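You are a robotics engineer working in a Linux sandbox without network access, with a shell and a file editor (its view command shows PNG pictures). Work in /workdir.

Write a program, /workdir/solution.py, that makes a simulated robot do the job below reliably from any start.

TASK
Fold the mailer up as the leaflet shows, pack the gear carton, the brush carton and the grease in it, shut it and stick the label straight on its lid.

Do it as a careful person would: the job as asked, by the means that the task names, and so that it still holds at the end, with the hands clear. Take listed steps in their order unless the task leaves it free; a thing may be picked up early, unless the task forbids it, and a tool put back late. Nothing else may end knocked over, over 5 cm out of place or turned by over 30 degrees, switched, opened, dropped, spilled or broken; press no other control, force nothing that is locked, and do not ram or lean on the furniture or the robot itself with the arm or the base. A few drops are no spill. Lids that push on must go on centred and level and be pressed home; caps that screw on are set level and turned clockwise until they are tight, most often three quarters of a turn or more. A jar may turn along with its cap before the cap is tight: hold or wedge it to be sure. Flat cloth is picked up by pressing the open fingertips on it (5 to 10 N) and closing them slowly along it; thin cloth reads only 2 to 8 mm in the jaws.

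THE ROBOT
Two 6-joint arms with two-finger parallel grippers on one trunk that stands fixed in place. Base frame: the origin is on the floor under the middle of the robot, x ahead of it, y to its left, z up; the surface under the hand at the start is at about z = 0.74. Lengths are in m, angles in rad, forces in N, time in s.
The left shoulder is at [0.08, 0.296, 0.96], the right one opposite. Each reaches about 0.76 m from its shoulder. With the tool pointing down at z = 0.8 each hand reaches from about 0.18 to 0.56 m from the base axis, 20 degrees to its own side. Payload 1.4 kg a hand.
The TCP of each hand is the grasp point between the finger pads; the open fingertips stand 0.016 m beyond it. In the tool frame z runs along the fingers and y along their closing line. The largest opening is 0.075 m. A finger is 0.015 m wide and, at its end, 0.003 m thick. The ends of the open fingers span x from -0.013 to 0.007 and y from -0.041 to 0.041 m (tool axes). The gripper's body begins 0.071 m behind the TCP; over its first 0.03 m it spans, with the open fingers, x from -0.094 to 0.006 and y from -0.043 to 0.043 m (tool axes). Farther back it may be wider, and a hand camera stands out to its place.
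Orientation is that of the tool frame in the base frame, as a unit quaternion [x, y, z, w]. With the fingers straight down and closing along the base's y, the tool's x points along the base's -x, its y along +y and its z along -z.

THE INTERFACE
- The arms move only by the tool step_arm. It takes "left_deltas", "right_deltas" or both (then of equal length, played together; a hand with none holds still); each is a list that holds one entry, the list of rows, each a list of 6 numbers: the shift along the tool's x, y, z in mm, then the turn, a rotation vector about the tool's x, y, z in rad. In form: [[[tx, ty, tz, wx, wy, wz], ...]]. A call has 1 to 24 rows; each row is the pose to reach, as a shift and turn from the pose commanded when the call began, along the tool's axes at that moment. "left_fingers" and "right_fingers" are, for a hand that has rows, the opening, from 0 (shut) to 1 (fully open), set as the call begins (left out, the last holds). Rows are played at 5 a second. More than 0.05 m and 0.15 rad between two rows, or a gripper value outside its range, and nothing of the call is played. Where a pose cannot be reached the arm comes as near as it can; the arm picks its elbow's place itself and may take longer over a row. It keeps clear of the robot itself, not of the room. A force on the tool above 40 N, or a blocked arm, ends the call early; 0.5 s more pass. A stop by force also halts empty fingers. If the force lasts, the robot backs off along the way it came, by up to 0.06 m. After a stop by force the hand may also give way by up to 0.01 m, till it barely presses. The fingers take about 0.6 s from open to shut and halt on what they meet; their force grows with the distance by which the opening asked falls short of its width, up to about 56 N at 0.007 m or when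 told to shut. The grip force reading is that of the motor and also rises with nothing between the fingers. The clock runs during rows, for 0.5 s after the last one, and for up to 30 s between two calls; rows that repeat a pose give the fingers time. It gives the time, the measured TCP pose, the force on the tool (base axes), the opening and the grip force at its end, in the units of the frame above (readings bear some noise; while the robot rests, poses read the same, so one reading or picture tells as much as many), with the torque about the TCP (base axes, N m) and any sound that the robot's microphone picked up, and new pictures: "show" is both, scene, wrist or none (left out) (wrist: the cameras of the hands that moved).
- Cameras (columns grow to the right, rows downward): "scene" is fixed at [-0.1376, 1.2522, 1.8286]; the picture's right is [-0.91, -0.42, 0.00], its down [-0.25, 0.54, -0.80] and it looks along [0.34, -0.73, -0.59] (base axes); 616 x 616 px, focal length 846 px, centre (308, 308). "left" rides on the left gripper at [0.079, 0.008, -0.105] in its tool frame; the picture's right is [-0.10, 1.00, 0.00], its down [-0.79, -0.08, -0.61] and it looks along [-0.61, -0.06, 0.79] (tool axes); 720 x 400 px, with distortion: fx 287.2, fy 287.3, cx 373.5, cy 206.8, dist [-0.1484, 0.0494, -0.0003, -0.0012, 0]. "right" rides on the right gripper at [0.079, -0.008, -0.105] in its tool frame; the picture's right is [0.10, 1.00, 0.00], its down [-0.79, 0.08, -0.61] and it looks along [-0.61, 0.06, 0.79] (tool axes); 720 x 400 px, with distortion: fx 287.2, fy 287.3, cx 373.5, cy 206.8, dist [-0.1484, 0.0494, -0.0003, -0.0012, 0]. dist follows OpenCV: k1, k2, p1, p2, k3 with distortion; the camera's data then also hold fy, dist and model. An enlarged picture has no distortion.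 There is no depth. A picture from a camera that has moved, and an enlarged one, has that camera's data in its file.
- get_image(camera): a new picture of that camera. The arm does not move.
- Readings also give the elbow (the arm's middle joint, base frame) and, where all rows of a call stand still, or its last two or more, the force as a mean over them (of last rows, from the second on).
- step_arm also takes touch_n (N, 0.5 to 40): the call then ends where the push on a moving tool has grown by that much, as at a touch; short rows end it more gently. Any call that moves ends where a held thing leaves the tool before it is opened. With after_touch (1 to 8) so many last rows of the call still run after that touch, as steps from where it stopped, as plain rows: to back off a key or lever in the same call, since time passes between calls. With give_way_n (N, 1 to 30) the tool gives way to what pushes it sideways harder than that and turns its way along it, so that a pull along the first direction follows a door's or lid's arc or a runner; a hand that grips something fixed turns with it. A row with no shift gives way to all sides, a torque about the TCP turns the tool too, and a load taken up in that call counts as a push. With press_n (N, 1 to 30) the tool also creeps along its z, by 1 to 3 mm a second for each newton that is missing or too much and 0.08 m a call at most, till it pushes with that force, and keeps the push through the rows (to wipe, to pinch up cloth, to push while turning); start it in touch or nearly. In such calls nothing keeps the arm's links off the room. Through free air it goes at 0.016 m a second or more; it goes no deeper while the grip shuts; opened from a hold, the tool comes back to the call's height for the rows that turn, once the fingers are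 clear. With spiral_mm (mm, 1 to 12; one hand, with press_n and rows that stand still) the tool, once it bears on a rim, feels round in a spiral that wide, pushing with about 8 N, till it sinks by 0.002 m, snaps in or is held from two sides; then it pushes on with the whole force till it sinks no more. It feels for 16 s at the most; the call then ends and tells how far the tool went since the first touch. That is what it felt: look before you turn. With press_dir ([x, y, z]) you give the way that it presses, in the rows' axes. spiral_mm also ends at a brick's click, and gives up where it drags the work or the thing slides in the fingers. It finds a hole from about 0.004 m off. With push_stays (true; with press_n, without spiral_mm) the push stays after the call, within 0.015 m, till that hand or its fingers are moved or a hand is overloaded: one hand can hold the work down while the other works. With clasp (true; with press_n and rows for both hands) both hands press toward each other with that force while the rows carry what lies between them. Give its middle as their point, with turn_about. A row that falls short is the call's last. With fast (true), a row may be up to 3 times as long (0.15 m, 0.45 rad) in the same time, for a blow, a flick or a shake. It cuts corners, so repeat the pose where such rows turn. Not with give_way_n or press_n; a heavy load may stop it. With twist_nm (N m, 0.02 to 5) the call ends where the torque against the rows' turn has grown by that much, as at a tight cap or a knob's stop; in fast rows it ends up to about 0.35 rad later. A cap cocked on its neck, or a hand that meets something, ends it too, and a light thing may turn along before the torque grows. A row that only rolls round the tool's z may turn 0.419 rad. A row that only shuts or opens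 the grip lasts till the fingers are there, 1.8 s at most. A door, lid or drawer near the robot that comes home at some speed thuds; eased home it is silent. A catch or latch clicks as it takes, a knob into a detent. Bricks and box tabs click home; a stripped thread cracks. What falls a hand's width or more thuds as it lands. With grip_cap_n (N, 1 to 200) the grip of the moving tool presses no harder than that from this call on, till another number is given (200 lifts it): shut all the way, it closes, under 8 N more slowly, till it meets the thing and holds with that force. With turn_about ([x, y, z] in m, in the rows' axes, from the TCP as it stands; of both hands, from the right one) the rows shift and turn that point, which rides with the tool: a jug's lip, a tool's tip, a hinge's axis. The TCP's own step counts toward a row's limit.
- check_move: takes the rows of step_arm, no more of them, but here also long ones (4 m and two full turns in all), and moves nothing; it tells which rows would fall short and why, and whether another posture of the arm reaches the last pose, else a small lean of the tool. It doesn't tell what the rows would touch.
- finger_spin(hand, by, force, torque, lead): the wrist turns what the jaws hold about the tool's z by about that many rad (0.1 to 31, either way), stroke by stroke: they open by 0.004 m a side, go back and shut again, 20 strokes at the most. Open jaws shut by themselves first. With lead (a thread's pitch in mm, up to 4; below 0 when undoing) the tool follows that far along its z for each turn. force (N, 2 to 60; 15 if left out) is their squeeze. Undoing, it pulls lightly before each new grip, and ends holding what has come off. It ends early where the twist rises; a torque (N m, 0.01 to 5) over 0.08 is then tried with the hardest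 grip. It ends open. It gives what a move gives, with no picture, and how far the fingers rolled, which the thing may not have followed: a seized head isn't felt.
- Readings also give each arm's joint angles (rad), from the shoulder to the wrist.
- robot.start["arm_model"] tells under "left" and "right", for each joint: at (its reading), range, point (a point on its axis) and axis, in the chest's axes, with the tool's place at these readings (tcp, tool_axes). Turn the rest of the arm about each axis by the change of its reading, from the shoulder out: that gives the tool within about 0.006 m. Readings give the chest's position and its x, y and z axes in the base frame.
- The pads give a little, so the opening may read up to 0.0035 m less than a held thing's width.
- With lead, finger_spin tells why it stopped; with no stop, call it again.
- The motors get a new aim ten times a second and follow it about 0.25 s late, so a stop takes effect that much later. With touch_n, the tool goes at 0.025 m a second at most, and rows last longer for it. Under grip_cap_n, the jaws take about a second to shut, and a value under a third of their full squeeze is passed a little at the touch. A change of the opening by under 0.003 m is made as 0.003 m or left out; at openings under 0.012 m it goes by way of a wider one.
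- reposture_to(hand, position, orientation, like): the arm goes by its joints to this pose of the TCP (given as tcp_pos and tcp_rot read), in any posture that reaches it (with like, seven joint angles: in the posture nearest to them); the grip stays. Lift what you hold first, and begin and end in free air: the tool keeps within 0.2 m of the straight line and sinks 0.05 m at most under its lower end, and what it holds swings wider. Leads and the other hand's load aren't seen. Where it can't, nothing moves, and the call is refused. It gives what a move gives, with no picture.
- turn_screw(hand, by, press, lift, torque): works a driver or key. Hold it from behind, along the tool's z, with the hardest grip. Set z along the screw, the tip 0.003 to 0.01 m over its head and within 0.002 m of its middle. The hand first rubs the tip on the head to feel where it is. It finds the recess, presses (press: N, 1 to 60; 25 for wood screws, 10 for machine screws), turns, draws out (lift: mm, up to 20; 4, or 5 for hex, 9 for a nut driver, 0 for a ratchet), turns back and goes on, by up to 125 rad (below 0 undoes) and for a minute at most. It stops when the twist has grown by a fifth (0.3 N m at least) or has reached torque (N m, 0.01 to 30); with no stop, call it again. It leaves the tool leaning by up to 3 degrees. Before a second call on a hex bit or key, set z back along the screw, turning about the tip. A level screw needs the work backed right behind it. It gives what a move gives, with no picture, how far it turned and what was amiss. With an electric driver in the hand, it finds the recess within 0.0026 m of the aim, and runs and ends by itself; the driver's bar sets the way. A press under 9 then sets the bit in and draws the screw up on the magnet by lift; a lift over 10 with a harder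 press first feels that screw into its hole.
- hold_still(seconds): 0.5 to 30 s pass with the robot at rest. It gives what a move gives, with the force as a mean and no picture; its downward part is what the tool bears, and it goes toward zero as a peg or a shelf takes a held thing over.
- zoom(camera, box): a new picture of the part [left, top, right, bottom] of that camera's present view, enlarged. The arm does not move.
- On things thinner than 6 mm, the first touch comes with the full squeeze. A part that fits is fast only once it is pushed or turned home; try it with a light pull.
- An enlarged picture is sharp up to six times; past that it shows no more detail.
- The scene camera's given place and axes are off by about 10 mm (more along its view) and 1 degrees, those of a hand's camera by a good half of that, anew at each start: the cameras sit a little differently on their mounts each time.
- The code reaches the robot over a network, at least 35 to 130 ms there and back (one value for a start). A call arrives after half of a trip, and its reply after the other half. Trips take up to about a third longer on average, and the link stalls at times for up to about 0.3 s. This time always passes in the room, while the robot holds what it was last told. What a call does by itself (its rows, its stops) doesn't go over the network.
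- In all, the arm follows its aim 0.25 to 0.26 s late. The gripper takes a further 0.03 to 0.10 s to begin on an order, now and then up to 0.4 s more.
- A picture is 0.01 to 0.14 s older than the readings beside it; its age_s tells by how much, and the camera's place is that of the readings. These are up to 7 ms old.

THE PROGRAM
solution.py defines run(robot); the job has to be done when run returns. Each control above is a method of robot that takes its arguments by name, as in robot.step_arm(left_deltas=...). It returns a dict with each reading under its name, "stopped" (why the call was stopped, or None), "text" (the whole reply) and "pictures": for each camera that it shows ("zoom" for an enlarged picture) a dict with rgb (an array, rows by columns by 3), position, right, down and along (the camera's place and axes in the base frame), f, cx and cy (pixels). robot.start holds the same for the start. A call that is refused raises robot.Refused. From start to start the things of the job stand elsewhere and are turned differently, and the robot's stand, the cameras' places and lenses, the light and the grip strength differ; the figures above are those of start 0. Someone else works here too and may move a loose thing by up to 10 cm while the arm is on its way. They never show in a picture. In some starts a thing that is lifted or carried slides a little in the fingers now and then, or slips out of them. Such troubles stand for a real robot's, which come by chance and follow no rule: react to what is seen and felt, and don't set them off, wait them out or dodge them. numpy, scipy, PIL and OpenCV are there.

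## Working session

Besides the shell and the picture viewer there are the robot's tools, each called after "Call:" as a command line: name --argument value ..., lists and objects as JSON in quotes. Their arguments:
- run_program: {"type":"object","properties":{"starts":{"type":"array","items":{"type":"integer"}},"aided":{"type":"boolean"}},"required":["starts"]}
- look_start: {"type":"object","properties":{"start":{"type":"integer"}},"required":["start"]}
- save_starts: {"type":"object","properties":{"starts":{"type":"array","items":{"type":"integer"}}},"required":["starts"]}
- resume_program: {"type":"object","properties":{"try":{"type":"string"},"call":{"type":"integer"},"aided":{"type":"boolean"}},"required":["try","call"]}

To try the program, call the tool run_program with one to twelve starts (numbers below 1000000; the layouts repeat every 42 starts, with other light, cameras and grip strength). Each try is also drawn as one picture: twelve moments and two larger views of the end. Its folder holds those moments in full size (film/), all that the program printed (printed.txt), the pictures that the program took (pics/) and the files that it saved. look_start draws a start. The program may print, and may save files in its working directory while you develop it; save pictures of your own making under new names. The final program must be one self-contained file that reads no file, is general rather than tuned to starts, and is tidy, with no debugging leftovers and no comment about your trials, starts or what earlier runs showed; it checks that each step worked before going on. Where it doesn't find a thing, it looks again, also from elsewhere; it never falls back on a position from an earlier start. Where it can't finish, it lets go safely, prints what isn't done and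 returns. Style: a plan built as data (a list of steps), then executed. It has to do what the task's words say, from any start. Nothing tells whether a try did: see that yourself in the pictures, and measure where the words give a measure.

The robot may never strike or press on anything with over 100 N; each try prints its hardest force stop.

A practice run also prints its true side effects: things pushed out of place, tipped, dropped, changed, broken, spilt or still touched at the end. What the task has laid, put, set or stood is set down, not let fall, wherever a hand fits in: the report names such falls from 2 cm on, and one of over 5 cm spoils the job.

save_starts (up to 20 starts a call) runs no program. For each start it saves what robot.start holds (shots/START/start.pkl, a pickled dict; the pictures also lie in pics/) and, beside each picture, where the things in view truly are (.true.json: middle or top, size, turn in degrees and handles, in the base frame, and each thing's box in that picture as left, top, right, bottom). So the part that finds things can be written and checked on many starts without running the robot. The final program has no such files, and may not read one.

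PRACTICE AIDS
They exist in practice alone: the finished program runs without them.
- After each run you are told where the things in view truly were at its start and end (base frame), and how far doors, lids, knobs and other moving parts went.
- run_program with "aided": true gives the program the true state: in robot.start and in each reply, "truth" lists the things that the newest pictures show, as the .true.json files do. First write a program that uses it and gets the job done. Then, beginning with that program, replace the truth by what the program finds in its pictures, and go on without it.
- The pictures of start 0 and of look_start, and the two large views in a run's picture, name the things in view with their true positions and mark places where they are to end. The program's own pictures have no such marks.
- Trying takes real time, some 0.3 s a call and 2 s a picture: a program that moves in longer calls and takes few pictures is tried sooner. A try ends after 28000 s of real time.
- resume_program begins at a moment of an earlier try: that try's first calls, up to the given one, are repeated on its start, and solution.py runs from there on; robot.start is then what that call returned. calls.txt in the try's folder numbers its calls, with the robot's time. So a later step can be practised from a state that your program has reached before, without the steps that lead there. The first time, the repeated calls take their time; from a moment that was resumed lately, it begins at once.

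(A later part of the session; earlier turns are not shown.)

```bash
cd /workdir; cat src/e_body.py src/f_hand.py
```

```text
# ---------------------------------------------------------------- the arms' bulk, for many postures at once
# Link axes are those of the level posture: x along the link, y to the left, z up. Balls are (x, y, z, radius) in mm.

LEVEL = np.array([0, 0, np.pi / 2, 0, np.pi / 2, 0])
LEVEL_TOOL = np.array([[0.0, 0, 1], [0, 1, 0], [-1, 0, 0]])
FOREARM = np.array([(0, y, 0, 42) for y in (-12, 12)] + [(x, 0, 60, 42) for x in (30, 80, 130)]
                   + [(175, 0, 60, 40), (210, 0, 60, 36)] + [(245, y, 60, 35) for y in (-12, 12)]) * MM
WRIST = np.array([(35, 0, 40, 28), (74, 0, 50, 31), (74, 0, 75, 31), (74, 0, 0, 33)]) * MM
PALM = np.array([(-44, 0, z, 32) for z in (-130, -157)]
                + [(x, y, -100, 17) for x in (-82, -56, -30, -4) for y in (-31, 0, 31)]
                + [(82, 0, -122, 22), (20, 0, -133, 10), (45, 0, -133, 10)]) * MM
FINGER = np.array([(0, 0, -4, 4), (-10, 0, -14, 5), (3, 0, -14, 5), (-26, 2, -30, 7), (-12, 2, -30, 7), (2, 2, -30, 7),
                   (-42, 5, -48, 10), (-20, 5, -48, 10), (0, 5, -48, 10),
                   (-82, 10, -72, 14), (-56, 10, -70, 14), (-30, 10, -70, 14), (-4, 10, -70, 14)]) * MM
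UPPER_ARM = np.array([(0, 0, z, 40) for z in np.linspace(-40, 220, 6)]) * MM
ARM_BALLS = len(FOREARM) + len(WRIST)


def turns(axis, angles):
    """Rotation matrices about one of the three axes."""
    out = np.zeros(np.shape(angles) + (3, 3))
    i, j = (axis + 1) % 3, (axis + 2) % 3
    out[..., axis, axis] = 1
    out[..., i, i] = out[..., j, j] = np.cos(angles)
    out[..., j, i] = np.sin(angles)
    out[..., i, j] = -out[..., j, i]
    return out


def flat_poses(places):
    """Box frames on the bench from rows of x, y and heading."""
    places = np.asarray(places, float)
    out = np.zeros(places.shape[:-1] + (4, 4))
    out[..., :3, :3], out[..., :2, 3], out[..., 2:, 3] = turns(2, places[..., 2]), places[..., :2], (BENCH + CARD / 2, 1)
    return out


def hand_balls(width):
    finger = FINGER + [0, width / 2, 0, 0]
    return np.vstack([PALM, finger, finger * [1, -1, 1, 1]])


def placed(balls, origin, axes):
    """Balls of a link in the base frame, for many poses of the link."""
    out = np.empty((len(origin), len(balls), 4), np.float32)
    out[..., :3], out[..., 3] = balls[:, :3] @ axes.swapaxes(1, 2) + origin[:, None], balls[:, 3]
    return out


class Linkage:
    """An arm's kinematics in closed form. Places in the arm's upright plane are complex: out + i up."""

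    def __init__(self, chain):
        tool, points, axes = chain.forward(LEVEL)
        self.signs = np.round([axes[0, 2], 1, 1, 1, axes[4, 2], axes[5, 0]])
        self.foot, self.low, self.high = points[0, :2], chain.low, chain.high
        plane = points[:, 0] - self.foot[0] + 1j * points[:, 2]
        self.shoulder, self.upper, self.fore = plane[1], plane[2] - plane[1], plane[3] - plane[2]
        self.neck = plane[4].real - plane[3].real
        self.wrist = apply(inverse(tool @ TIP), [points[4, 0], points[5, 1], points[5, 2]])

    def joints(self, tips):
        """Joint angles for fingertip poses; nan where they are too far."""
        wrist = tips[:, :3, :3] @ self.wrist + tips[:, :3, 3]
        out = wrist[:, :2] - self.foot
        swing = np.arctan2(out[:, 1], out[:, 0])
        rest = turns(2, -swing) @ tips[:, :3, :3] @ LEVEL_TOOL.T
        dip = wrap(np.arctan2(-rest[:, 2, 0], rest[:, 0, 0]) - 1) + 1
        goal = np.hypot(*out.T) + 1j * wrist[:, 2] - self.neck * np.exp(-1j * dip) - self.shoulder
        cosine = (abs(goal) ** 2 - abs(self.upper) ** 2 - abs(self.fore) ** 2) / (2 * abs(self.upper * self.fore))
        elbow = np.arccos(np.where(abs(cosine) < 0.96, cosine, np.nan)) + np.angle(self.fore / self.upper)
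        lift = np.angle(self.upper + self.fore * np.exp(-1j * elbow)) - np.angle(goal)
        return LEVEL + self.signs * np.c_[swing, lift, elbow, dip - lift - elbow, np.arcsin(rest[:, 1, 0].clip(-1, 1)),
                                          np.arctan2(-rest[:, 1, 2], rest[:, 1, 1])]

    def links(self, q):
        """Origins and axes of the upper arm, forearm, wrist and fingertips."""
        swing, lift, elbow, bend, tilt, roll = ((q - LEVEL) * self.signs).T
        plane = turns(2, swing)
        dips = np.cumsum([lift, elbow, bend], 0)
        steps = [self.shoulder + 0 * lift] + [link * np.exp(-1j * dip) for link, dip in zip((self.upper, self.fore, self.neck), dips)]
        origins = [plane[:, :, 0] * at.real[:, None] + np.c_[np.tile(self.foot, (len(q), 1)), at.imag]
                   for at in np.cumsum(steps, 0)]
        axes = [plane @ turns(1, dip) for dip in dips]
        axes.append(axes[2] @ turns(2, tilt) @ turns(0, roll) @ LEVEL_TOOL)
        origins[3] = origins[3] - axes[3] @ self.wrist
        return list(zip(origins, axes))

    def tips(self, q):
        out = np.tile(np.eye(4), (len(q), 1, 1))
        out[:, :3, 3], out[:, :3, :3] = self.links(q)[3]
        return out

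    def balls(self, q, hand, whole=False):
        """The arm with this hand as balls in the base frame: forearm and wrist first."""
        upper, fore, wrist, tip = self.links(q)
        parts = [placed(FOREARM, *fore), placed(WRIST, *wrist), placed(hand, *tip)]
        return np.concatenate(parts + ([placed(UPPER_ARM, *upper)] if whole else []), 1)

    def leeway(self, q):
        return np.nan_to_num(np.minimum(q - self.low, self.high - q).min(-1), nan=-1.0)


class Block:
    """A box-shaped obstacle."""

    def __init__(self, frame, low, high):
        self.frame, self.half = frame @ pose((np.array(low) + high) / 2), (np.array(high) - low) / 2

    @property
    def top(self):
        return self.frame[2, 3] + np.abs(self.frame[2, :3]) @ self.half

    def distances(self, points):
        """Signed distances of points, given as three rows."""
        back = inverse(self.frame).astype(np.float32)
        out = np.abs(back[:3, :3] @ points + back[:3, 3:]) - self.half.astype(np.float32)[:, None]
        inside = np.minimum(out.max(0), 0)
        np.maximum(out, 0, out=out)
        return np.sqrt(np.einsum("ij,ij->j", out, out)) + inside


def least_gaps(blocks, balls):
    """For each set of balls, the least gap to these blocks."""
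    points = np.ascontiguousarray(balls[..., :3].reshape(-1, 3).T, np.float32)
    least = np.ones(points.shape[1], np.float32)
    for block in blocks:
        np.minimum(least, block.distances(points), out=least)
    return (least.reshape(balls.shape[:2]) - balls[..., 3]).min(1)


def ball_gaps(a, b):
    """For each pair of sets of balls, the least gap between them."""
    squares = (a[..., :3] ** 2).sum(-1)[:, :, None] + (b[..., :3] ** 2).sum(-1)[:, None] - 2 * a[..., :3] @ b[..., :3].swapaxes(1, 2)
    return (np.sqrt(np.abs(squares)) - a[:, :, None, 3] - b[:, None, :, 3]).min((1, 2))


def balls_hide(balls, eyes, points):
    """For each eye with its set of balls, which points lie behind a ball."""
    rays, centres = points - eyes[:, None], balls[..., :3] - eyes[:, None]
    lengths = (rays ** 2).sum(-1)[..., None]
    along = rays @ centres.swapaxes(1, 2)
    share = (along / lengths).clip(0, 1)
    return ((centres ** 2).sum(-1)[:, None] - 2 * share * along + share ** 2 * lengths < balls[:, None, :, 3] ** 2).any(-1)


TRUNK = [Block(np.eye(4), (-0.1, -0.43, 0.795), (0.17, 0.43, 0.853)),
         Block(np.eye(4), (-0.09, -0.05, 0.85), (0.03, 0.05, 1.8)),
         Block(np.eye(4), (0.0, 0.245, 0.85), (0.125, 0.355, 1.02)),
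         Block(np.eye(4), (0.0, -0.355, 0.85), (0.125, -0.245, 1.02))]


# ---------------------------------------------------------------- moves at the box
# One hand works and the other holds. Moves are written for the box's right side, in mm in the box frame with
# z above the bench; a Cast gives them to the real hands and mirrors them for the left side.

WORKER, HOLDER = "worker", "holder"
CORNER = (6, 0)
ON_CARD = (0.0005, 0.007)
MIRROR = np.diag([-1.0, 1, 1, 1])


class Move:
    """Paths of the hands, with the pace and the options to play them by. Card and lean tell how the mailer is
    folded and tilted at their end; span is the opening that a good grip then reads. An exact move is corrected
    till it arrives, a firm one must meet resistance, and one with clicks is left out once so many were heard."""

    def __init__(self, paths, pace=0.03, fingers=None, card=None, lean=None, dwell=0.0,
                 exact=False, firm=False, span=None, clicks=None, **options):
        self.paths = {name: waypoints(path) for name, path in paths.items()}
        self.pace, self.fingers, self.card, self.lean, self.dwell = pace, fingers or {}, card or {}, lean, dwell
        self.exact, self.firm, self.span, self.clicks, self.options = exact, firm, span, clicks, options


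class Cast(namedtuple("Cast", "worker side")):
    """The hand that works, and whether the moves are played as written (1) or mirrored (-1)."""

    def hand(self, role):
        return self.worker if role == WORKER else other_hand(self.worker)

    def angles(self, angles):
        swap = {"left": "right", "right": "left"} if self.side < 0 else {}
        return {" ".join(swap.get(word, word) for word in name.split()): angle for name, angle in angles.items()}

    def tip(self, tip):
        return tip if self.side > 0 else MIRROR @ tip @ np.diag([1.0, -1, 1, 1])

    def moves(self, moves):
        cast = [copy(move) for move in moves]
        for move in cast:
            move.paths = {self.hand(role): [(self.tip(tip), push * [self.side, 1, 1]) for tip, push in path]
                          for role, path in move.paths.items()}
            move.fingers = {self.hand(role): width for role, width in move.fingers.items()}
            move.card = self.angles(move.card)
        return cast


CASTS = [Cast(hand, side) for hand in HANDS for side in (1, -1)]


def _shut_fingers():
    """Points on the shut fingers in the fingertip frame."""
    sections = np.array([(0, -5, 6, 2.5), (30, -36, 8, 6), (48, -52, 8, 14), (66, -95, 8, 24), (87, -95, 8, 24)])
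    points = []
    for up in np.r_[0:30:1.5, 30:88:4]:
        x0, x1, thick = (np.interp(up, sections[:, 0], sections[:, k]) for k in (1, 2, 3))
        points += [(x, y, -up) for x in np.linspace(x0, x1, 4) for y in (0, thick, -thick)]
    return np.array(points) * MM


SHUT_FINGERS = _shut_fingers()


def hand_axes(facing, pitch=0.0, roll=0.0):
    """Tool axes in the box frame. Facing 0 looks to the back, 90 to the left; pitch leans the fingertips
    the way the hand faces, roll to the left of that."""
    upright = turn(UP * (90 + facing) * DEG) @ np.diag([-1.0, 1.0, -1.0])
    return upright @ turn([-roll * DEG, 0, 0]) @ turn([0, -pitch * DEG, 0])


def hand_at(x, y, z, axes, point=(0, 0)):
    """Fingertip pose in the box frame that puts this point of the fingertips at the place."""
    return pose(np.array([x, y, z]) * MM - UP * CARD / 2, hand_axes(*axes)) @ pose([-point[0] * MM, -point[1] * MM, 0])


def behind(frame, panel, spot, edge, axes):
    """Fingertip pose at which the shut fingers touch a panel's outer face. The tips aim at a spot of the flat
    pattern, or nearer to the edge beyond it where the edge would else meet the fingers high up."""
    for x, y in np.linspace(spot, edge, 30):
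        tip = pose(apply(frame, [x * MM, y * MM, 0]), hand_axes(*axes))
        points = apply(inverse(frame) @ tip, SHUT_FINGERS)
        depth = np.where(_inside(PANELS[panel][3], points[:, :2] / MM), points[:, 2], -1.0)
        if SHUT_FINGERS[depth.argmax(), 2] > -23 * MM:
            break
    tip[:3, 3] -= frame[:3, 2] * (depth.max() + CARD / 2)
    return tip


def shifted(tip, x, y, z):
    return pose(np.array([x, y, z]) * MM) @ tip


def raised(tip, rise):
    return shifted(tip, 0, 0, rise)


def press(newtons):
    return np.array([0.0, 0.0, -newtons])


def slack(path):
    return [tip for tip, _ in path]


def spring_back(peak):
    """The angle that a crease keeps after being folded to this one."""
    return 0.6 * (peak - 8)


def tilted(y, angle):
    """The box tilted about a line on the bench that runs across it."""
    return hinge(np.array([0, y * MM, -CARD / 2]), [1, 0, 0], angle * DEG)


def arc(angles, crease, contact, first, last, force=0.0, grip=0.0):
    """Path that folds a crease from one angle to another by pushing on a panel.
    While the panel is low, a push toward the crease keeps its edge from sliding down the finger."""
    panel, spot, edge, stances = contact
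    path = []
    for angle in np.linspace(first, last, int(np.ceil(abs(last - first) / 8)) + 1):
        frame = panel_frames({**angles, crease: angle})[panel]
        axes = [np.interp(angle, list(stances), values) for values in zip(*stances.values())]
        inward = np.cross(frame[:3, :3] @ np.r_[PANELS[crease][2], 0], frame[:3, 2])
        push = force * frame[:3, 2] + grip * max(np.cos(angle * DEG), 0) * inward
        path.append((behind(frame, panel, spot, edge, axes), push))
    return path


# ---------------------------------------------------------------- ways to hold the mailer

class Hold:
    """Take and leave give a hold's moves; effort is its cost to the router when it's taken just to carry."""
    roles, effort, tip = (HOLDER,), 1.0, None

    def carry(self, shifts):
        """Take the mailer through these shifts of its frame, just off the bench."""
        path = [raised(shift @ self.tip, 6) for shift in [np.eye(4)] + shifts]
        return Move({HOLDER: path + [shifts[-1] @ self.tip]}, 0.012, carrying=True)


class Bridge(Hold):
    """A pinch on the floor's card between two slots, with the fingertips' corners in the slots."""
    effort = 1.5

    def __init__(self, x):
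        self.tip = hand_at(x + 0.8, 0, 0.5, (-90, 32, 0), CORNER)

    def take(self, angles):
        down = raised(self.tip, 1.5)
        return [Move({HOLDER: [raised(down, 70), raised(down, 8)]}, fingers={HOLDER: 0.055}, grip_cap_n=200),
                Move({HOLDER: raised(down, 4)}, 0.004, exact=True),
                Move({HOLDER: [down, (down, press(6))]}, 0.005),
                Move({HOLDER: (down, press(6))}, fingers={HOLDER: 0.0}, span=(0.031, 0.037), grip_cap_n=35, rest=8),
                Move({HOLDER: self.tip})]

    def leave(self, angles):
        return [Move({HOLDER: self.tip}, fingers={HOLDER: 0.05}, grip_cap_n=200, rest=2),
                Move({HOLDER: [raised(self.tip, 10), raised(self.tip, 70)]}, 0.02)]


class Pin(Hold):
    """Both fingertips press the card on the bench; the press builds up in stages."""

    def __init__(self, tip, width):
        self.tip, self.width = tip, width

    def take(self, angles):
        return [Move({HOLDER: [raised(self.tip, 80), raised(self.tip, 8)]}, fingers={HOLDER: self.width}, grip_cap_n=200),
                Move({HOLDER: self.tip}, 0.006, rest=0)] \
            + [Move({HOLDER: (self.tip, press(force))}, 0.006, firm=True) for force in (5, 10, 15)]

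    def leave(self, angles):
        return [Move({HOLDER: [self.tip, raised(self.tip, 8)]}, 0.006), Move({HOLDER: raised(self.tip, 80)})]


class WallPinch(Hold):
    """A pinch on the front wall, which stands the box firmly on the bench."""
    effort = 0.8
    tip = hand_at(-52, -HALF_DEPTH, 37, (-90, 30, 0))

    def take(self, angles):
        over = shifted(self.tip, 0, -50 * np.cos(angles["front"] * DEG), 0)
        return [Move({HOLDER: [raised(over, 80), raised(over, 30)]}, fingers={HOLDER: 0.032}, grip_cap_n=200),
                Move({HOLDER: over}, 0.01),
                Move({HOLDER: [blend(over, self.tip, 0.5), self.tip]}, 0.002, {HOLDER: 0.0}, {"front": 90}, span=ON_CARD, rest=4),
                Move({HOLDER: (self.tip, press(8))}, 0.005)]

    def leave(self, angles):
        return [Move({HOLDER: self.tip}), Move({HOLDER: self.tip}, fingers={HOLDER: 0.028}, rest=2),
                Move({HOLDER: [raised(self.tip, 30), raised(self.tip, 80)]}, 0.02)]


class TuckPinch(Hold):
    """A pinch on the tuck flap of the upright lid."""
    tip = hand_at(-35, HALF_DEPTH, 190, (-90, 35, 0))

    def bent(self, bend):
        return self.riding({"back": 90, "lid": -bend / 8, "tuck": bend})

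    def riding(self, angles):
        return panel_frames(angles)["tuck"] @ inverse(panel_frames({"back": 90})["tuck"]) @ self.tip

    def take(self, angles):
        over = pose(self.riding(angles)[:3, 3], self.tip[:3, :3])
        return [Move({HOLDER: [shifted(over, -50, 0, 35), shifted(over, -25, 0, 15)]}, fingers={HOLDER: 0.05}, grip_cap_n=200),
                Move({HOLDER: over}, 0.012),
                Move({HOLDER: [blend(over, self.tip, 0.5), self.tip]}, 0.004, {HOLDER: 0.0}, {"lid": 0, "tuck": 0},
                     span=ON_CARD, rest=4),
                Move({HOLDER: (self.tip, press(4))}, 0.005)]

    def leave(self, angles):
        tip = self.bent(angles["tuck"] if angles["tuck"] > 15 else 0)
        return [Move({HOLDER: tip}, 0.012), Move({HOLDER: tip}, fingers={HOLDER: 0.03}, rest=2),
                Move({HOLDER: [tip @ pose([0, 0, -0.06]), shifted(tip, -90, -40, 30)]}, 0.02)]


class Backstop(Hold):
    """A finger behind the back wall, so that the box can be pushed from the front."""
    tip = hand_at(0, HALF_DEPTH + 7, 30, (-90, 30, 0), (0, -21))

    def take(self, angles):
        way = [shifted(self.tip, -150, 15, 90), shifted(self.tip, -40, 15, 30), shifted(self.tip, 0, 8, 0)]
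        return [Move({HOLDER: way}, 0.02, {HOLDER: 0.042}, grip_cap_n=200), Move({HOLDER: self.tip}, 0.004)]

    def leave(self, angles):
        return [Move({HOLDER: [shifted(self.tip, 0, 12, 10), shifted(self.tip, -150, 15, 90)]}, 0.02)]

    def bracing(self, path):
        """The worker's path, with the holder pushing back from behind the box."""
        path = waypoints(path)
        return {WORKER: path, HOLDER: [(self.tip, np.array([0, -push[1], 0])) for _, push in path]}


class Clasp(Hold):
    """Both hands' shut fingers on the ends of the closed box, to slide it."""
    roles = (WORKER, HOLDER)
    tip = hand_at(97.5, 0, 22, (0, 20, 22))

    def paths(self, stages):
        """Both hands' paths through stages of (the box's shift, mm out, mm up, squeeze)."""
        return {role: [(shift @ cast.tip(shifted(self.tip, out, 0, up)), shift[:3, 0] * -cast.side * squeeze)
                       for shift, out, up, squeeze in stages]
                for role, cast in ((WORKER, Cast("right", 1)), (HOLDER, Cast("left", -1)))}

    def take(self, angles):
        return [Move(self.paths([(np.eye(4), 25, 60, 0), (np.eye(4), 12, 0, 0)]), 0.02, {WORKER: 0.0, HOLDER: 0.0}),
                Move(self.paths([(np.eye(4), 0, 0, 0), (np.eye(4), 0, 0, 4)]), 0.005)]

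    def carry(self, shifts):
        return Move(self.paths([(shift, 0, 0, 4) for shift in shifts]), 0.008)

    def leave(self, angles):
        return [Move(self.paths([(np.eye(4), 0, 0, 0), (np.eye(4), 15, 0, 0), (np.eye(4), 25, 60, 0)]), 0.012)]


BRIDGES = [Bridge(86), Bridge(-86)]
FLOOR_PIN = Pin(hand_at(-30, 29, 3, (-90, 35, 0), CORNER), 0.044)
FLAP_PIN = Pin(hand_at(-190, 0, 3, (0, 15, 0), CORNER), 0.036)
WALL_PINCH, TUCK_PINCH, BACKSTOP, CLASP = WallPinch(), TuckPinch(), Backstop(), Clasp()
```

```bash
cd /workdir; cat src/g_moves.py src/h_rehearse.py
```

```text
# ---------------------------------------------------------------- folding the walls

def loosen_moves(hold):
    """Tip the blank up on its back crease, then on its front crease: both then stand a little off the bench."""
    moves = []
    for crease, y, top in (("back", HALF_DEPTH, -62), ("front", -HALF_DEPTH, 58)):
        def tipped(angle, pressing=1):
            return raised(tilted(y, angle) @ hold.tip, 1), press(pressing * min(2, abs(angle) / 8))

        for first, last in zip(np.array([0, 1, 2]) * top / 3, np.array([1, 2, 3]) * top / 3):
            moves.append(Move({HOLDER: [tipped(angle) for angle in np.linspace(first, last, 4)[1:]]}, 0.012,
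                              card={crease: abs(last)}, lean=tilted(y, last), dwell=2 * (abs(last) > 50)))
        moves.append(Move({HOLDER: [tipped(angle, 0) for angle in np.linspace(top, 0, 8)[1:]]}, 0.015,
                          card={crease: 28}, lean=np.eye(4)))
    return moves


def front_moves(angles, peak=148):
    """The finger's flank pushes the wall's edge until the wall is steep, then the fingertips press it down."""
    contact = ("front", (45, -104), (45, -113), {30: (90, 30, -22), 100: (90, 30, -5)})
    path = arc(angles, "front", contact, angles["front"], peak, 2.6, 3.0)
    first = shifted(path[0][0], 0, -8, -2)
    back = slack(arc(angles, "front", contact, peak - 6, spring_back(peak) - 15))
    return [Move({WORKER: [raised(first, 70), raised(first, 8), first]}, fingers={WORKER: 0.0}),
            Move({WORKER: [path[0][0]] + path[:2]}, 0.005), Move({WORKER: path[2:4]}, 0.006),
            Move({WORKER: path[4:8]}, 0.006, card={"front": 85}),
            Move({WORKER: path[8:]}, 0.007, card={"front": peak}, exact=True, dwell=3),
            Move({WORKER: back + [raised(back[-1], 50)]}, 0.015, card={"front": spring_back(peak)})]


def back_moves(angles, peak=150):
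    """The finger lifts the tuck flap from its side, slides down the lid and presses the wall."""
    now, stances = angles["back"], {27: (0, 10, 55), 90: (30, 10, 30), 150: (50, 0, 20)}
    tuck = ("tuck", (55, 242), (77, 242), stances)
    wall = ("back", (50, 102), (50, 102), stances)
    first = arc(angles, "back", tuck, now - 7, now - 7)[0][0]
    away = shifted(first, 45, 0, 10)
    rise = arc({**angles, "lid": 6}, "back", tuck, now, 92, 0.8)
    over = [arc({**angles, "lid": 3}, "back", ("lid", (50, y), (82, 222), stances), angle, angle, force)[0]
            for y, angle, force in ((185, 112, 1.0), (170, 124, 1.1), (145, 130, 1.4), (120, 133, 2.0))]
    over += arc(angles, "back", wall, 135, 135, 3.0) + arc(angles, "back", wall, peak, peak, 14)
    back = slack(arc(angles, "back", wall, peak - 6, 125))
    back += slack(arc(angles, "back", ("lid", (50, 185), (82, 222), stances), 112, spring_back(peak) - 15))
    return [Move({WORKER: [raised(away, 60), away, first]}, fingers={WORKER: 0.0}),
            Move({WORKER: rise}, 0.018, card={"back": 92}), Move({WORKER: over[:-1]}, 0.014, card={"back": 140}),
            Move({WORKER: over[-1]}, 0.014, card={"back": peak}, dwell=3),
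            Move({WORKER: back}, 0.02, card={"back": spring_back(peak)}, rest=0),
            Move({WORKER: shifted(back[-1], 60, 0, 20)}, 0.02)]


def ear_moves(angles, end, peak=161):
    """Push an ear round from its outer face, far enough for it to spring back to square."""
    ear, sign = f"right {end} ear", 1 if end == "back" else -1
    stances = {0: (0, 30, 40), 70: (0, 32, 30), 120: (0, 45, 30)} if end == "back" else {0: (100, 45, 0)}
    contact = (ear, (133, 78 * sign), (133, 92 * sign), stances)
    path = arc(angles, ear, contact, angles[ear], peak, 1.0)
    back = slack(arc(angles, ear, contact, peak - 8, spring_back(peak) - 25))
    first = shifted(path[0][0], 0, 9 * sign, 0)
    if end == "back":
        way_in = [shifted(first, 60, -25, 70), shifted(first, 45, 0, 25), shifted(first, 25, 0, 3)]
    else:
        way_in = [raised(first, 70)]
    return [Move({WORKER: way_in + [first]}, 0.02, fingers={WORKER: 0.0}),
            Move({WORKER: path}, 0.008, card={ear: peak}, exact=True, dwell=2),
            Move({WORKER: back + [shifted(back[-1], 20, -15 * sign, 55)]}, 0.012, card={ear: spring_back(peak)})]


def square_back_moves(angles, peak=93):
    """Folding the ears leaves the back wall leaning; a push on the lid's wing stands it up again."""
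    contact = ("right wing", (115, 178), (130, 178), {0: (10, 25, 48)})
    path = arc({**angles, "lid": 6, "right wing": 6}, "back", contact, angles["back"], peak, 0.8)
    first = slack(arc(angles, "back", contact, angles["back"] - 8, angles["back"] - 8))[0]
    last = slack(arc(angles, "back", contact, 76, 76))[0]
    return [Move({WORKER: [shifted(first, 60, -50, 30), shifted(first, 45, 0, 15), first]}, fingers={WORKER: 0.0}),
            Move({WORKER: path}, 0.014, card={"back": peak}, exact=True),
            Move({WORKER: [last, shifted(last, 50, 0, 15)]}, 0.012, card={"back": 87})]


SIDE_CONTACT = ("right inner", (190, -10), (212, -10), {15: (0, 25, 40), 50: (0, 30, 42), 90: (0, 38, 22)})


def raise_side_moves(angles):
    """The holder tips the box back so that a finger gets under the side flap's end and swings it upright."""
    grip, give = WALL_PINCH.tip, 0 if angles["left inner"] > 45 else 12
    tipped = [tilted(HALF_DEPTH, -24 * share) @ hinge(np.array([0, -HALF_DEPTH * MM, 0]), [1, 0, 0], give * share * DEG) @ grip
              for share in (0, 0.5, 1)]
    path = arc(angles, "right outer", SIDE_CONTACT, 14, 97, 0.9, 0.4)
    back = slack(arc(angles, "right outer", SIDE_CONTACT, 85, 35))
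    under = hand_at(198, -26, 7, (0, 25, 42))
    away = shifted(under, 36, 0, 0)
    return [Move({WORKER: [raised(away, 100), raised(away, 50)]}, fingers={WORKER: 0.0}),
            Move({HOLDER: tipped}, 0.006, lean=tilted(HALF_DEPTH, -24)),
            Move({WORKER: [away, under]}, 0.01),
            Move({HOLDER: [tipped[2], tipped[1], raised(grip, 2)], WORKER: [under, raised(under, 5), path[0]]}, 0.005,
                 card={"right outer": 14}, lean=np.eye(4)),
            Move({HOLDER: (grip, press(8))}),
            Move({WORKER: path}, 0.014, card={"right outer": 97}, dwell=2),
            Move({WORKER: back + [shifted(back[-1], 15, 0, 60)]}, 0.025, card={"right outer": 50})]


def astride(width):
    return hand_at(96.5 - width / 2, -6, 20, (0, 38, 0), (3, 0))


def roll_side_moves(angles):
    """One finger rolls the inner wall over and down, the other comes down behind the outer wall; then they shut."""
    wide = 52

    def rolled(roll):
        top = min(0.7 * roll, 88)
        return {"right outer": 91, "right top": top, "right inner": roll - top}

    def rolling(roll, width=wide, reach=191):
        frame = panel_frames(rolled(roll))["right inner"]
        x, _, z = apply(frame, np.array([reach, 0, -1.4]) * MM) / MM + [0, 0, 1.4]
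        pad = x + np.interp(roll, (60, 110), (2.5, 0))
        tip = hand_at(pad, -6, z, (0, 38, np.interp(roll, (0, 70), (22, 0))), (3, width / 2))
        return tip, np.interp(roll, (0, 40), (1, 2.2)) * frame[:3, 2] if roll < 125 else press(2.5)

    flat = {**angles, "right top": 0, "right inner": 0}
    rise = [(tip @ pose([0, -wide / 2 * MM, 0]), push)
            for tip, push in arc(flat, "right outer", SIDE_CONTACT, angles["right outer"] - 7, 91, 0.8)]
    first = rise[0][0]
    return [Move({WORKER: [shifted(first, 45, 0, 45), shifted(first, 25, 0, 15), first]},
                 fingers={WORKER: wide * MM}, grip_cap_n=200),
            Move({WORKER: rise}, 0.014, card=rolled(0)),
            Move({WORKER: [rolling(roll) for roll in range(10, 51, 10)]}, 0.007, card=rolled(50)),
            Move({WORKER: [rolling(roll) for roll in range(60, 101, 10)]}, 0.007, card=rolled(100)),
            Move({WORKER: rolling(120, 48, 195)}, 0.005, {WORKER: 0.048}),
            Move({WORKER: rolling(138, 42, 200)}, 0.005, {WORKER: 0.042}),
            Move({WORKER: rolling(152, 36, 206)}, 0.005, {WORKER: 0.036}),
            Move({WORKER: (astride(27), press(1))}, 0.003, {WORKER: 0.027}),
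            Move({WORKER: (astride(19), press(1))}, 0.003, {WORKER: 0.019}, {"right outer": 90, "right top": 82, "right inner": 98})]


def seat_moves(width):
    """Squeeze the rolled wall, bear down on it and ease the grip: the tabs pass over their slots and click in."""
    grip = astride(12)
    return [Move({WORKER: astride(14)}, 0.003, {WORKER: 0.014}, clicks=2),
            Move({WORKER: (grip, press(2))}, fingers={WORKER: 0.0}, clicks=2, grip_cap_n=20, rest=4),
            Move({WORKER: (grip, press(12))}, clicks=2),
            Move({WORKER: (grip, press(6))}, 0.003, {WORKER: width * MM}, clicks=2, grip_cap_n=200, rest=3),
            Move({WORKER: grip}, dwell=1, clicks=2)]


def lock_side_moves(angles):
    grip = astride(12)
    return roll_side_moves(angles) + [move for width in (12, 11, 13, 10) for move in seat_moves(width)] \
        + [Move({WORKER: grip}, fingers={WORKER: 0.028}, grip_cap_n=200, rest=2),
           Move({WORKER: [raised(grip, 50), raised(grip, 95)]}, 0.02)]


# ---------------------------------------------------------------- packing

def hover_move(grasp, width):
    return Move({WORKER: raised(grasp, 70)}, fingers={WORKER: min(width + 0.026, 0.075)}, grip_cap_n=200, rest=2)


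def pick_moves(grasp, width):
    return [Move({WORKER: raised(grasp, 35)}, rest=0), Move({WORKER: grasp}, 0.008),
            Move({WORKER: grasp}, fingers={WORKER: 0.0}, span=(width - 0.007, width + 0.003), grip_cap_n=18, rest=6),
            Move({WORKER: [raised(grasp, 15), raised(grasp, 35)]}, 0.015, span=(width - 0.007, width + 0.003), carrying=True)]


def put_moves(grasp, width, rise):
    return [Move({WORKER: [raised(grasp, rise), raised(grasp, 15)]}, 0.02, carrying=True),
            Move({WORKER: (grasp, press(1))}, 0.004, carrying=True),
            Move({WORKER: grasp}, fingers={WORKER: width + 0.008}, grip_cap_n=200, rest=2),
            Move({WORKER: [raised(grasp, 25), raised(grasp, max(rise, 60))]}, 0.015)]


# ---------------------------------------------------------------- wings, tuck flap and lid

def wing_moves(angles, peak=152):
    """Push a wing round from behind, far enough for it to spring back to about square."""
    wing = "right wing"
    contact = (wing, (121, 181), (130, 181), {0: (90, 45, 0), 90: (75, 45, -12), 150: (55, 50, -15)})
    path = arc(angles, wing, contact, angles[wing], peak, 1.8)
    back = slack(arc(angles, wing, contact, peak - 8, spring_back(peak) - 25))
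    first = shifted(path[0][0], 0, 10, 0)
    return [Move({WORKER: [shifted(first, 60, -30, 20), shifted(first, 45, 0, 10), first]}, 0.02, {WORKER: 0.0}),
            Move({WORKER: path}, 0.008, card={wing: peak}, exact=True, dwell=2),
            Move({WORKER: back + [shifted(back[-1], 50, -20, 20)]}, 0.012, card={wing: spring_back(peak)})]


def bend_tuck_moves(angles, peak=74):
    rest = spring_back(peak)
    return [Move({HOLDER: [(TUCK_PINCH.bent(bend), press(3)) for bend in np.linspace(0, peak, 9)]}, 0.012,
                 card={"tuck": peak}, dwell=2),
            Move({HOLDER: [TUCK_PINCH.bent(bend) for bend in np.linspace(peak, rest, 5)]}, 0.012, card={"tuck": rest})]


def on_tuck(angles, lid, tuck, force=0.0):
    """The worker's fingertips on the tuck flap's face; the push has a part toward the crease, to hold the lid up."""
    frame = panel_frames({**angles, "lid": lid, "tuck": tuck})["tuck"]
    tip = behind(frame, "tuck", (0, 255), (0, 275), (75, 50, -15))
    return tip, force * (frame[:3, 2] - frame[:3, 1] * max(0.0, np.cos(tuck * DEG)))


def lower_lid_moves(angles):
    """Swing the lid down far enough for it to spring back to half open."""
    now = angles["tuck"]
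    first = on_tuck(angles, angles["lid"] - 4, now)[0]
    down = [on_tuck(angles, lid, now + lid / 6, 0.3 + lid / 110) for lid in np.linspace(angles["lid"], 76, 9)]
    up = [on_tuck(angles, lid, now)[0] for lid in (66, 55, 42, 34)]
    return [Move({WORKER: [shifted(first, 110, 0, 25), shifted(first, 30, 0, 20), first]}, 0.02, {WORKER: 0.0}),
            Move({WORKER: down}, 0.014, card={"lid": 76}, dwell=1),
            Move({WORKER: up + [shifted(up[-1], 20, -45, 0)]}, 0.014, card={"lid": 41})]


def curl_tuck_moves(angles, peak=114):
    """The finger's flank pushes the tuck flap's edge toward the lid's hinge, which bends the flap under."""
    def on_edge(lid, tuck, force=0.0):
        edge = apply(panel_frames({**angles, "lid": lid, "tuck": tuck})["tuck"], [0, 0.2755, 0])
        tip = hand_at(-14, edge[1] / MM - 7, edge[2] / MM - 14, (90, 40, -6))
        return tip, force * unit(np.array([0, HALF_DEPTH, WALL]) * MM - edge)

    path = [on_edge(*stage) for stage in np.linspace((angles["lid"], angles["tuck"], 0.8), (42, peak, 2.8), 9)]
    back = [on_edge(*stage)[0] for stage in np.linspace((42, peak), (42, spring_back(peak) - 10), 4)]
    first = shifted(path[0][0], 0, -12, 0)
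    return [Move({WORKER: [raised(first, 40), first]}, 0.015, {WORKER: 0.0}),
            Move(BACKSTOP.bracing(path[:5]), 0.005), Move(BACKSTOP.bracing(path[5:]), 0.005, card={"tuck": peak}, dwell=1),
            Move(BACKSTOP.bracing(back + [shifted(back[-1], 0, -15, 0), shifted(back[-1], 0, -15, 45)]), 0.01,
                 card={"tuck": spring_back(peak)})]


def tuck_in_moves(angles):
    """A finger on the tuck flap's face leads it in behind the front wall."""
    lid, now = angles["lid"], angles["tuck"]
    first = on_tuck(angles, lid - 5, now)[0]
    curl = [on_tuck(angles, *stage) for stage in np.linspace((lid, now, 0.5), (54, 115, 3.6), 7)]
    enter = [on_tuck(angles, *stage) for stage in ((60, 115, 3.6), (66, 113, 3.6), (71, 108, 3.4))]
    last = enter[-1][0]
    return [Move({WORKER: [shifted(first, 0, -10, 20), first]}, 0.012, {WORKER: 0.0}),
            Move(BACKSTOP.bracing(curl[:4]), 0.005), Move(BACKSTOP.bracing(curl[4:]), 0.005, card={"lid": 54, "tuck": 115}),
            Move(BACKSTOP.bracing(enter[:1]), 0.005), Move(BACKSTOP.bracing(enter[1:]), 0.005, card={"lid": 67, "tuck": 104}),
            Move(BACKSTOP.bracing([last, shifted(last, 0, -18, 3)]), 0.005)]


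def press_lid_moves(angles):
    contact = ("lid", (0, 208), (0, 208), {0: (60, 35, -10)})
    path = arc({**angles, "tuck": 95}, "lid", contact, angles["lid"] - 6, 90, 2.0)
    return [Move({WORKER: [shifted(path[0][0], 0, -45, 15), raised(path[0][0], 15)]}, 0.02, {WORKER: 0.0}),
            Move({WORKER: path}, 0.005, card={"lid": 91, "tuck": 88}), Move({WORKER: (path[-1][0], press(5))}, 0.005, dwell=2),
            Move({WORKER: [path[-1][0], raised(path[-1][0], 40)]}, 0.008)]


# ---------------------------------------------------------------- the label
# Label frame: origin in the middle of the end that stands out over the feeder, y along the label, z up.

LABEL_WIDTH, LABEL_LENGTH = 0.056, 0.080
LID_TOP = pose([0, 0, 57.2 * MM], turn([2.2 * DEG, 0, 0]))
LABEL_MIDDLE = 20.7


def label_pinch(reach, rise, slope, skew):
    """Fingertip pose in the label frame: so far in from the end and so high (mm), pointing down the slope."""
    return pose(np.array([0, reach, rise]) * MM, hand_axes(90, skew, slope - 90))


def take_label_moves(slope, skew):
    pinch = label_pinch(15, 2, slope, skew)
    away = shifted(pinch, 0, -30, 0)
    return [Move({WORKER: [raised(away, 30), away]}, fingers={WORKER: 0.024}, grip_cap_n=200),
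            Move({WORKER: pinch}, 0.005),
            Move({WORKER: pinch}, fingers={WORKER: 0.0}, rest=5),
            Move({WORKER: shifted(pinch, 0, 0, 15)}, 0.003),
            Move({WORKER: shifted(pinch, 0, 10, 40)}, 0.004),
            Move({WORKER: shifted(pinch, 0, 10, 85)}, 0.005)]


def lay_label_moves(place, skew, free=69.0, slope=48):
    """Set the label's far end down, lower the rest about it and draw the lower finger out from under it."""
    def holding(angle, *shift):
        at = label_pinch(80 - free * np.cos(angle * DEG) + (slope - angle) / 40, free * np.sin(angle * DEG), slope - 3, skew)
        return place @ (shifted(at @ pose([0, -0.005, 0]), *shift) if shift else at)

    touch = holding(slope + 2)
    return [Move({WORKER: [raised(touch, 30), raised(touch, 10)]}, 0.02, carrying=True),
            Move({WORKER: [holding(angle) for angle in np.linspace(slope + 2, 5, 7)]}, 0.003, carrying=True),
            Move({WORKER: holding(5, 0, 0, 0)}, fingers={WORKER: 0.01}, rest=2),
            Move({WORKER: holding(5, 0, -12, -1)}, 0.002), Move({WORKER: holding(5, 0, -30, 0)}, 0.003),
            Move({WORKER: holding(5, 0, -35, 50)}, 0.02)]


def smooth_label_moves(place):
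    """Dab the label down from its far end to its near end."""
    tips = [pose(apply(place, [0, y * MM, 0])) @ hand_at(0, 0, 1.4, (0, 15, 0), CORNER) for y in (72, 56, 40, 24, 7)]
    moves = [Move({WORKER: raised(tips[0], 40)}, fingers={WORKER: 0.028})]
    for tip in tips:
        moves += [Move({WORKER: raised(tip, 10)}, 0.02, rest=0), Move({WORKER: [tip, (tip, press(4))]}, 0.005),
                  Move({WORKER: [tip, raised(tip, 10)]}, 0.01, rest=0)]
    return moves + [Move({WORKER: raised(tips[-1], 50)})]


# ---------------------------------------------------------------- rehearsing moves
# A margin is the least clearance (m) that moves keep from everything, joints' ends included; below 0 they can't be made.

AMPLE = 0.022
FLOOR_CORNERS = np.array([(x, y, 0) for x in (-80, 80) for y in (-52, 52)]) * MM


def _card_points(spacing=6.0):
    points = {}
    for name, (*_, outline) in PANELS.items():
        low, high = np.min(outline, 0), np.max(outline, 0)
        grid = np.mgrid[low[0] + 3:high[0]:spacing, low[1] + 3:high[1]:spacing].reshape(2, -1).T
        flat = np.vstack([grid[_inside(outline, grid)], outline, _edge_samples(outline, 4.0)[0]])
        points[name] = np.c_[flat, np.zeros(len(flat))] * MM
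    return points


CARD_POINTS = _card_points()


def card_blocks(angles, box=np.eye(4)):
    return [Block(box @ frame, CARD_POINTS[name].min(0) - UP * CARD / 2, CARD_POINTS[name].max(0) + UP * CARD / 2)
            for name, frame in panel_frames(angles).items()]


def penalty(margin):
    return np.where(margin > 0, (1 - np.minimum(margin, AMPLE) / AMPLE) ** 2, np.inf)


class Thing:
    """Something on the bench, with its frame in the middle of its underside."""

    def __init__(self, frame, size):
        self.frame, self.size = frame, np.array(size)

    @property
    def block(self):
        return Block(self.frame, self.size * [-0.5, -0.5, 0], self.size * [0.5, 0.5, 1])

    @property
    def outline(self):
        corners = np.array([(-1, -1), (1, -1), (1, 1), (-1, 1)]) * self.size[:2] / 2
        points = np.vstack([corners, _edge_samples(corners, 0.015)[0]])
        return apply(self.frame, np.c_[points, np.zeros(len(points))])


class Room:
    """The arms and what stands round them."""

    def __init__(self, arms):
        self.arms = arms
        self.edge, self.leaflet, self.feeder, self.label, self.items = 0.0, None, None, None, {}
        self.box, self.angles = None, {name: 0.0 for name in CREASES}

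    @property
    def blocks(self):
        blocks = TRUNK + ([self.feeder.block] if self.feeder else [])
        if self.leaflet:
            depth, length, height = self.leaflet.size
            foot = self.leaflet.frame @ pose([-depth / 2, 0, 0], turn([0, 20 * DEG, 0]))
            blocks = blocks + [Block(foot, (0, -length / 2, 0), (depth, length / 2, height))]
        return blocks

    @property
    def loose_blocks(self):
        card = card_blocks(self.angles, self.box) if self.box is not None else []
        return [block for block in card if block.top > BENCH + 0.008] + [item.block for item in self.items.values()]

    def gaps(self, balls):
        """How clear of the room an arm stands; the fingers may come down to the bench."""
        above = (balls[:, :ARM_BALLS + len(PALM), 2] - balls[:, :ARM_BALLS + len(PALM), 3]).min(1) - BENCH + 0.008
        return np.minimum(least_gaps(self.blocks, balls[:, 2:]), above)

    def postures(self, name, tips):
        """Joints for fingertip poses, with their margin to the joints' ends."""
        arm = self.arms[name]
        q = arm.linkage.joints(tips)
        return q, 0.15 * (arm.linkage.leeway(q - arm.errors[:6]) - 0.07)


class Rehearsal:
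    """Moves laid out as snapshots, to be tried with the box at many places at once."""
    CELL, HALF = 0.003, 130

    def __init__(self, moves, angles=None, support=FLOOR_CORNERS):
        self.shots, self.support, self.fields, self.start = [], [support], {}, angles
        tips, widths, lean = {}, {}, np.eye(4)
        for move in moves:
            count = max(len(path) for path in move.paths.values())
            widths, before, leant = {**widths, **move.fingers}, angles, lean
            angles, lean = angles and {**angles, **move.card}, lean if move.lean is None else move.lean
            for k in range(count):
                share = (k + 1) / count
                tips = {**tips, **{name: path[min(k, len(path) - 1)][0] for name, path in move.paths.items()}}
                if self.differs(tips, 0.008 if k == count - 1 else 0.025):
                    shape = angles and {name: before[name] + share * (angles[name] - before[name]) for name in angles}
                    self.shots.append((tips, widths, shape, blend(leant, lean, share)))
            self.support += [tip[:3, 3] for path in move.paths.values() for tip, push in path if tip[2, 3] < 0.01 and push[2] < -4]
        self.support, self.end = np.vstack(self.support), angles

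    def differs(self, tips, least):
        last = self.shots[-1][0] if self.shots else {}
        return any(name not in last or np.abs(tip - last[name]).max(0) @ [0.04, 0.04, 0.04, 1] > least for name, tip in tips.items())

    def margins(self, room, boxes):
        """The margins with the box frame at each of these poses, loose things aside."""
        margin = ((boxes[:, 0, :3] @ self.support.T).min(1) + boxes[:, 0, 3] - room.edge + 0.012) if self.end else np.ones(len(boxes))
        shots = [self.shots[k] for k in sorted(range(len(self.shots)), key=lambda k: k % 4)]
        tests = [partial(self.reach_margins, room, shot[0]) for shot in shots]
        tests += [partial(self.footprint_margins, thing) for thing in (room.feeder, room.leaflet) if thing and self.end]
        for test in tests + [partial(self.bulk_margins, room, *shot) for shot in shots]:
            alive = np.flatnonzero(margin > 0)
            if len(alive):
                margin[alive] = np.minimum(margin[alive], test(boxes[alive]))
        return margin

    @staticmethod
    def reach_margins(room, tips, boxes):
        return np.min([room.postures(name, boxes @ tip)[1] for name, tip in tips.items()], 0)

    @staticmethod
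    def bulk_margins(room, tips, widths, shape, lean, boxes):
        blocks = [block for block in card_blocks(shape, lean) if block.top > 0.03] if shape else []
        gaps, arms = [], []
        for name, tip in tips.items():
            linkage = room.arms[name].linkage
            balls = linkage.balls(linkage.joints(boxes @ tip), hand_balls(widths.get(name, 0.0)))
            wrist = balls[:, 4:ARM_BALLS].copy()
            wrist[..., :3] = (wrist[..., :3] - boxes[:, None, :3, 3]) @ boxes[:, :3, :3]
            gaps += [room.gaps(balls), least_gaps(blocks, wrist)]
            arms.append(balls[:, 3:])
        if len(arms) == 2:
            gaps += [ball_gaps(a[:, :ARM_BALLS - 3], b) for a, b in (arms, arms[::-1])]
        return np.min(gaps, 0)

    def footprint_margins(self, thing, boxes):
        """Margins between a thing on the bench and all that the card and the hands sweep at its height."""
        height = min(thing.size[2], 0.08) + 0.008
        key = round(height, 2)
        if key not in self.fields:
            free = np.ones((2 * self.HALF,) * 2, np.uint8)
            for tips, widths, shape, lean in self.shots:
                for name, frame in (panel_frames(shape) if shape else {}).items():
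                    points = apply(lean @ frame, CARD_POINTS[name])
                    free[self.cells(*points[points[:, 2] < height, :2].T)] = 0
                for name, tip in tips.items():
                    balls = placed(hand_balls(widths.get(name, 0.0)), tip[None, :3, 3], tip[None, :3, :3])[0]
                    balls = balls[balls[:, 2] - balls[:, 3] < height]
                    for row, column, radius in zip(*self.cells(*balls[:, :2].T), balls[:, 3] / self.CELL + 1.5):
                        cv2.circle(free, (int(column), int(row)), int(radius), 0, -1)
            free = cv2.morphologyEx(free, cv2.MORPH_OPEN, np.ones((3, 3), np.uint8))
            self.fields[key] = (cv2.distanceTransform(free, cv2.DIST_L2, 5) - 1.5) * self.CELL
        places = (thing.outline @ [1, 1j, 0] - (boxes[:, :2, 3] @ [1, 1j])[:, None]) * (boxes[:, 0, :2] @ [1, 1j])[:, None]
        return self.fields[key][self.cells(places.real, places.imag)].min(1)

    def cells(self, x, y):
        return tuple(np.clip(v / self.CELL + self.HALF + 0.5, 0, 2 * self.HALF - 1).astype(int) for v in (y, x))
```

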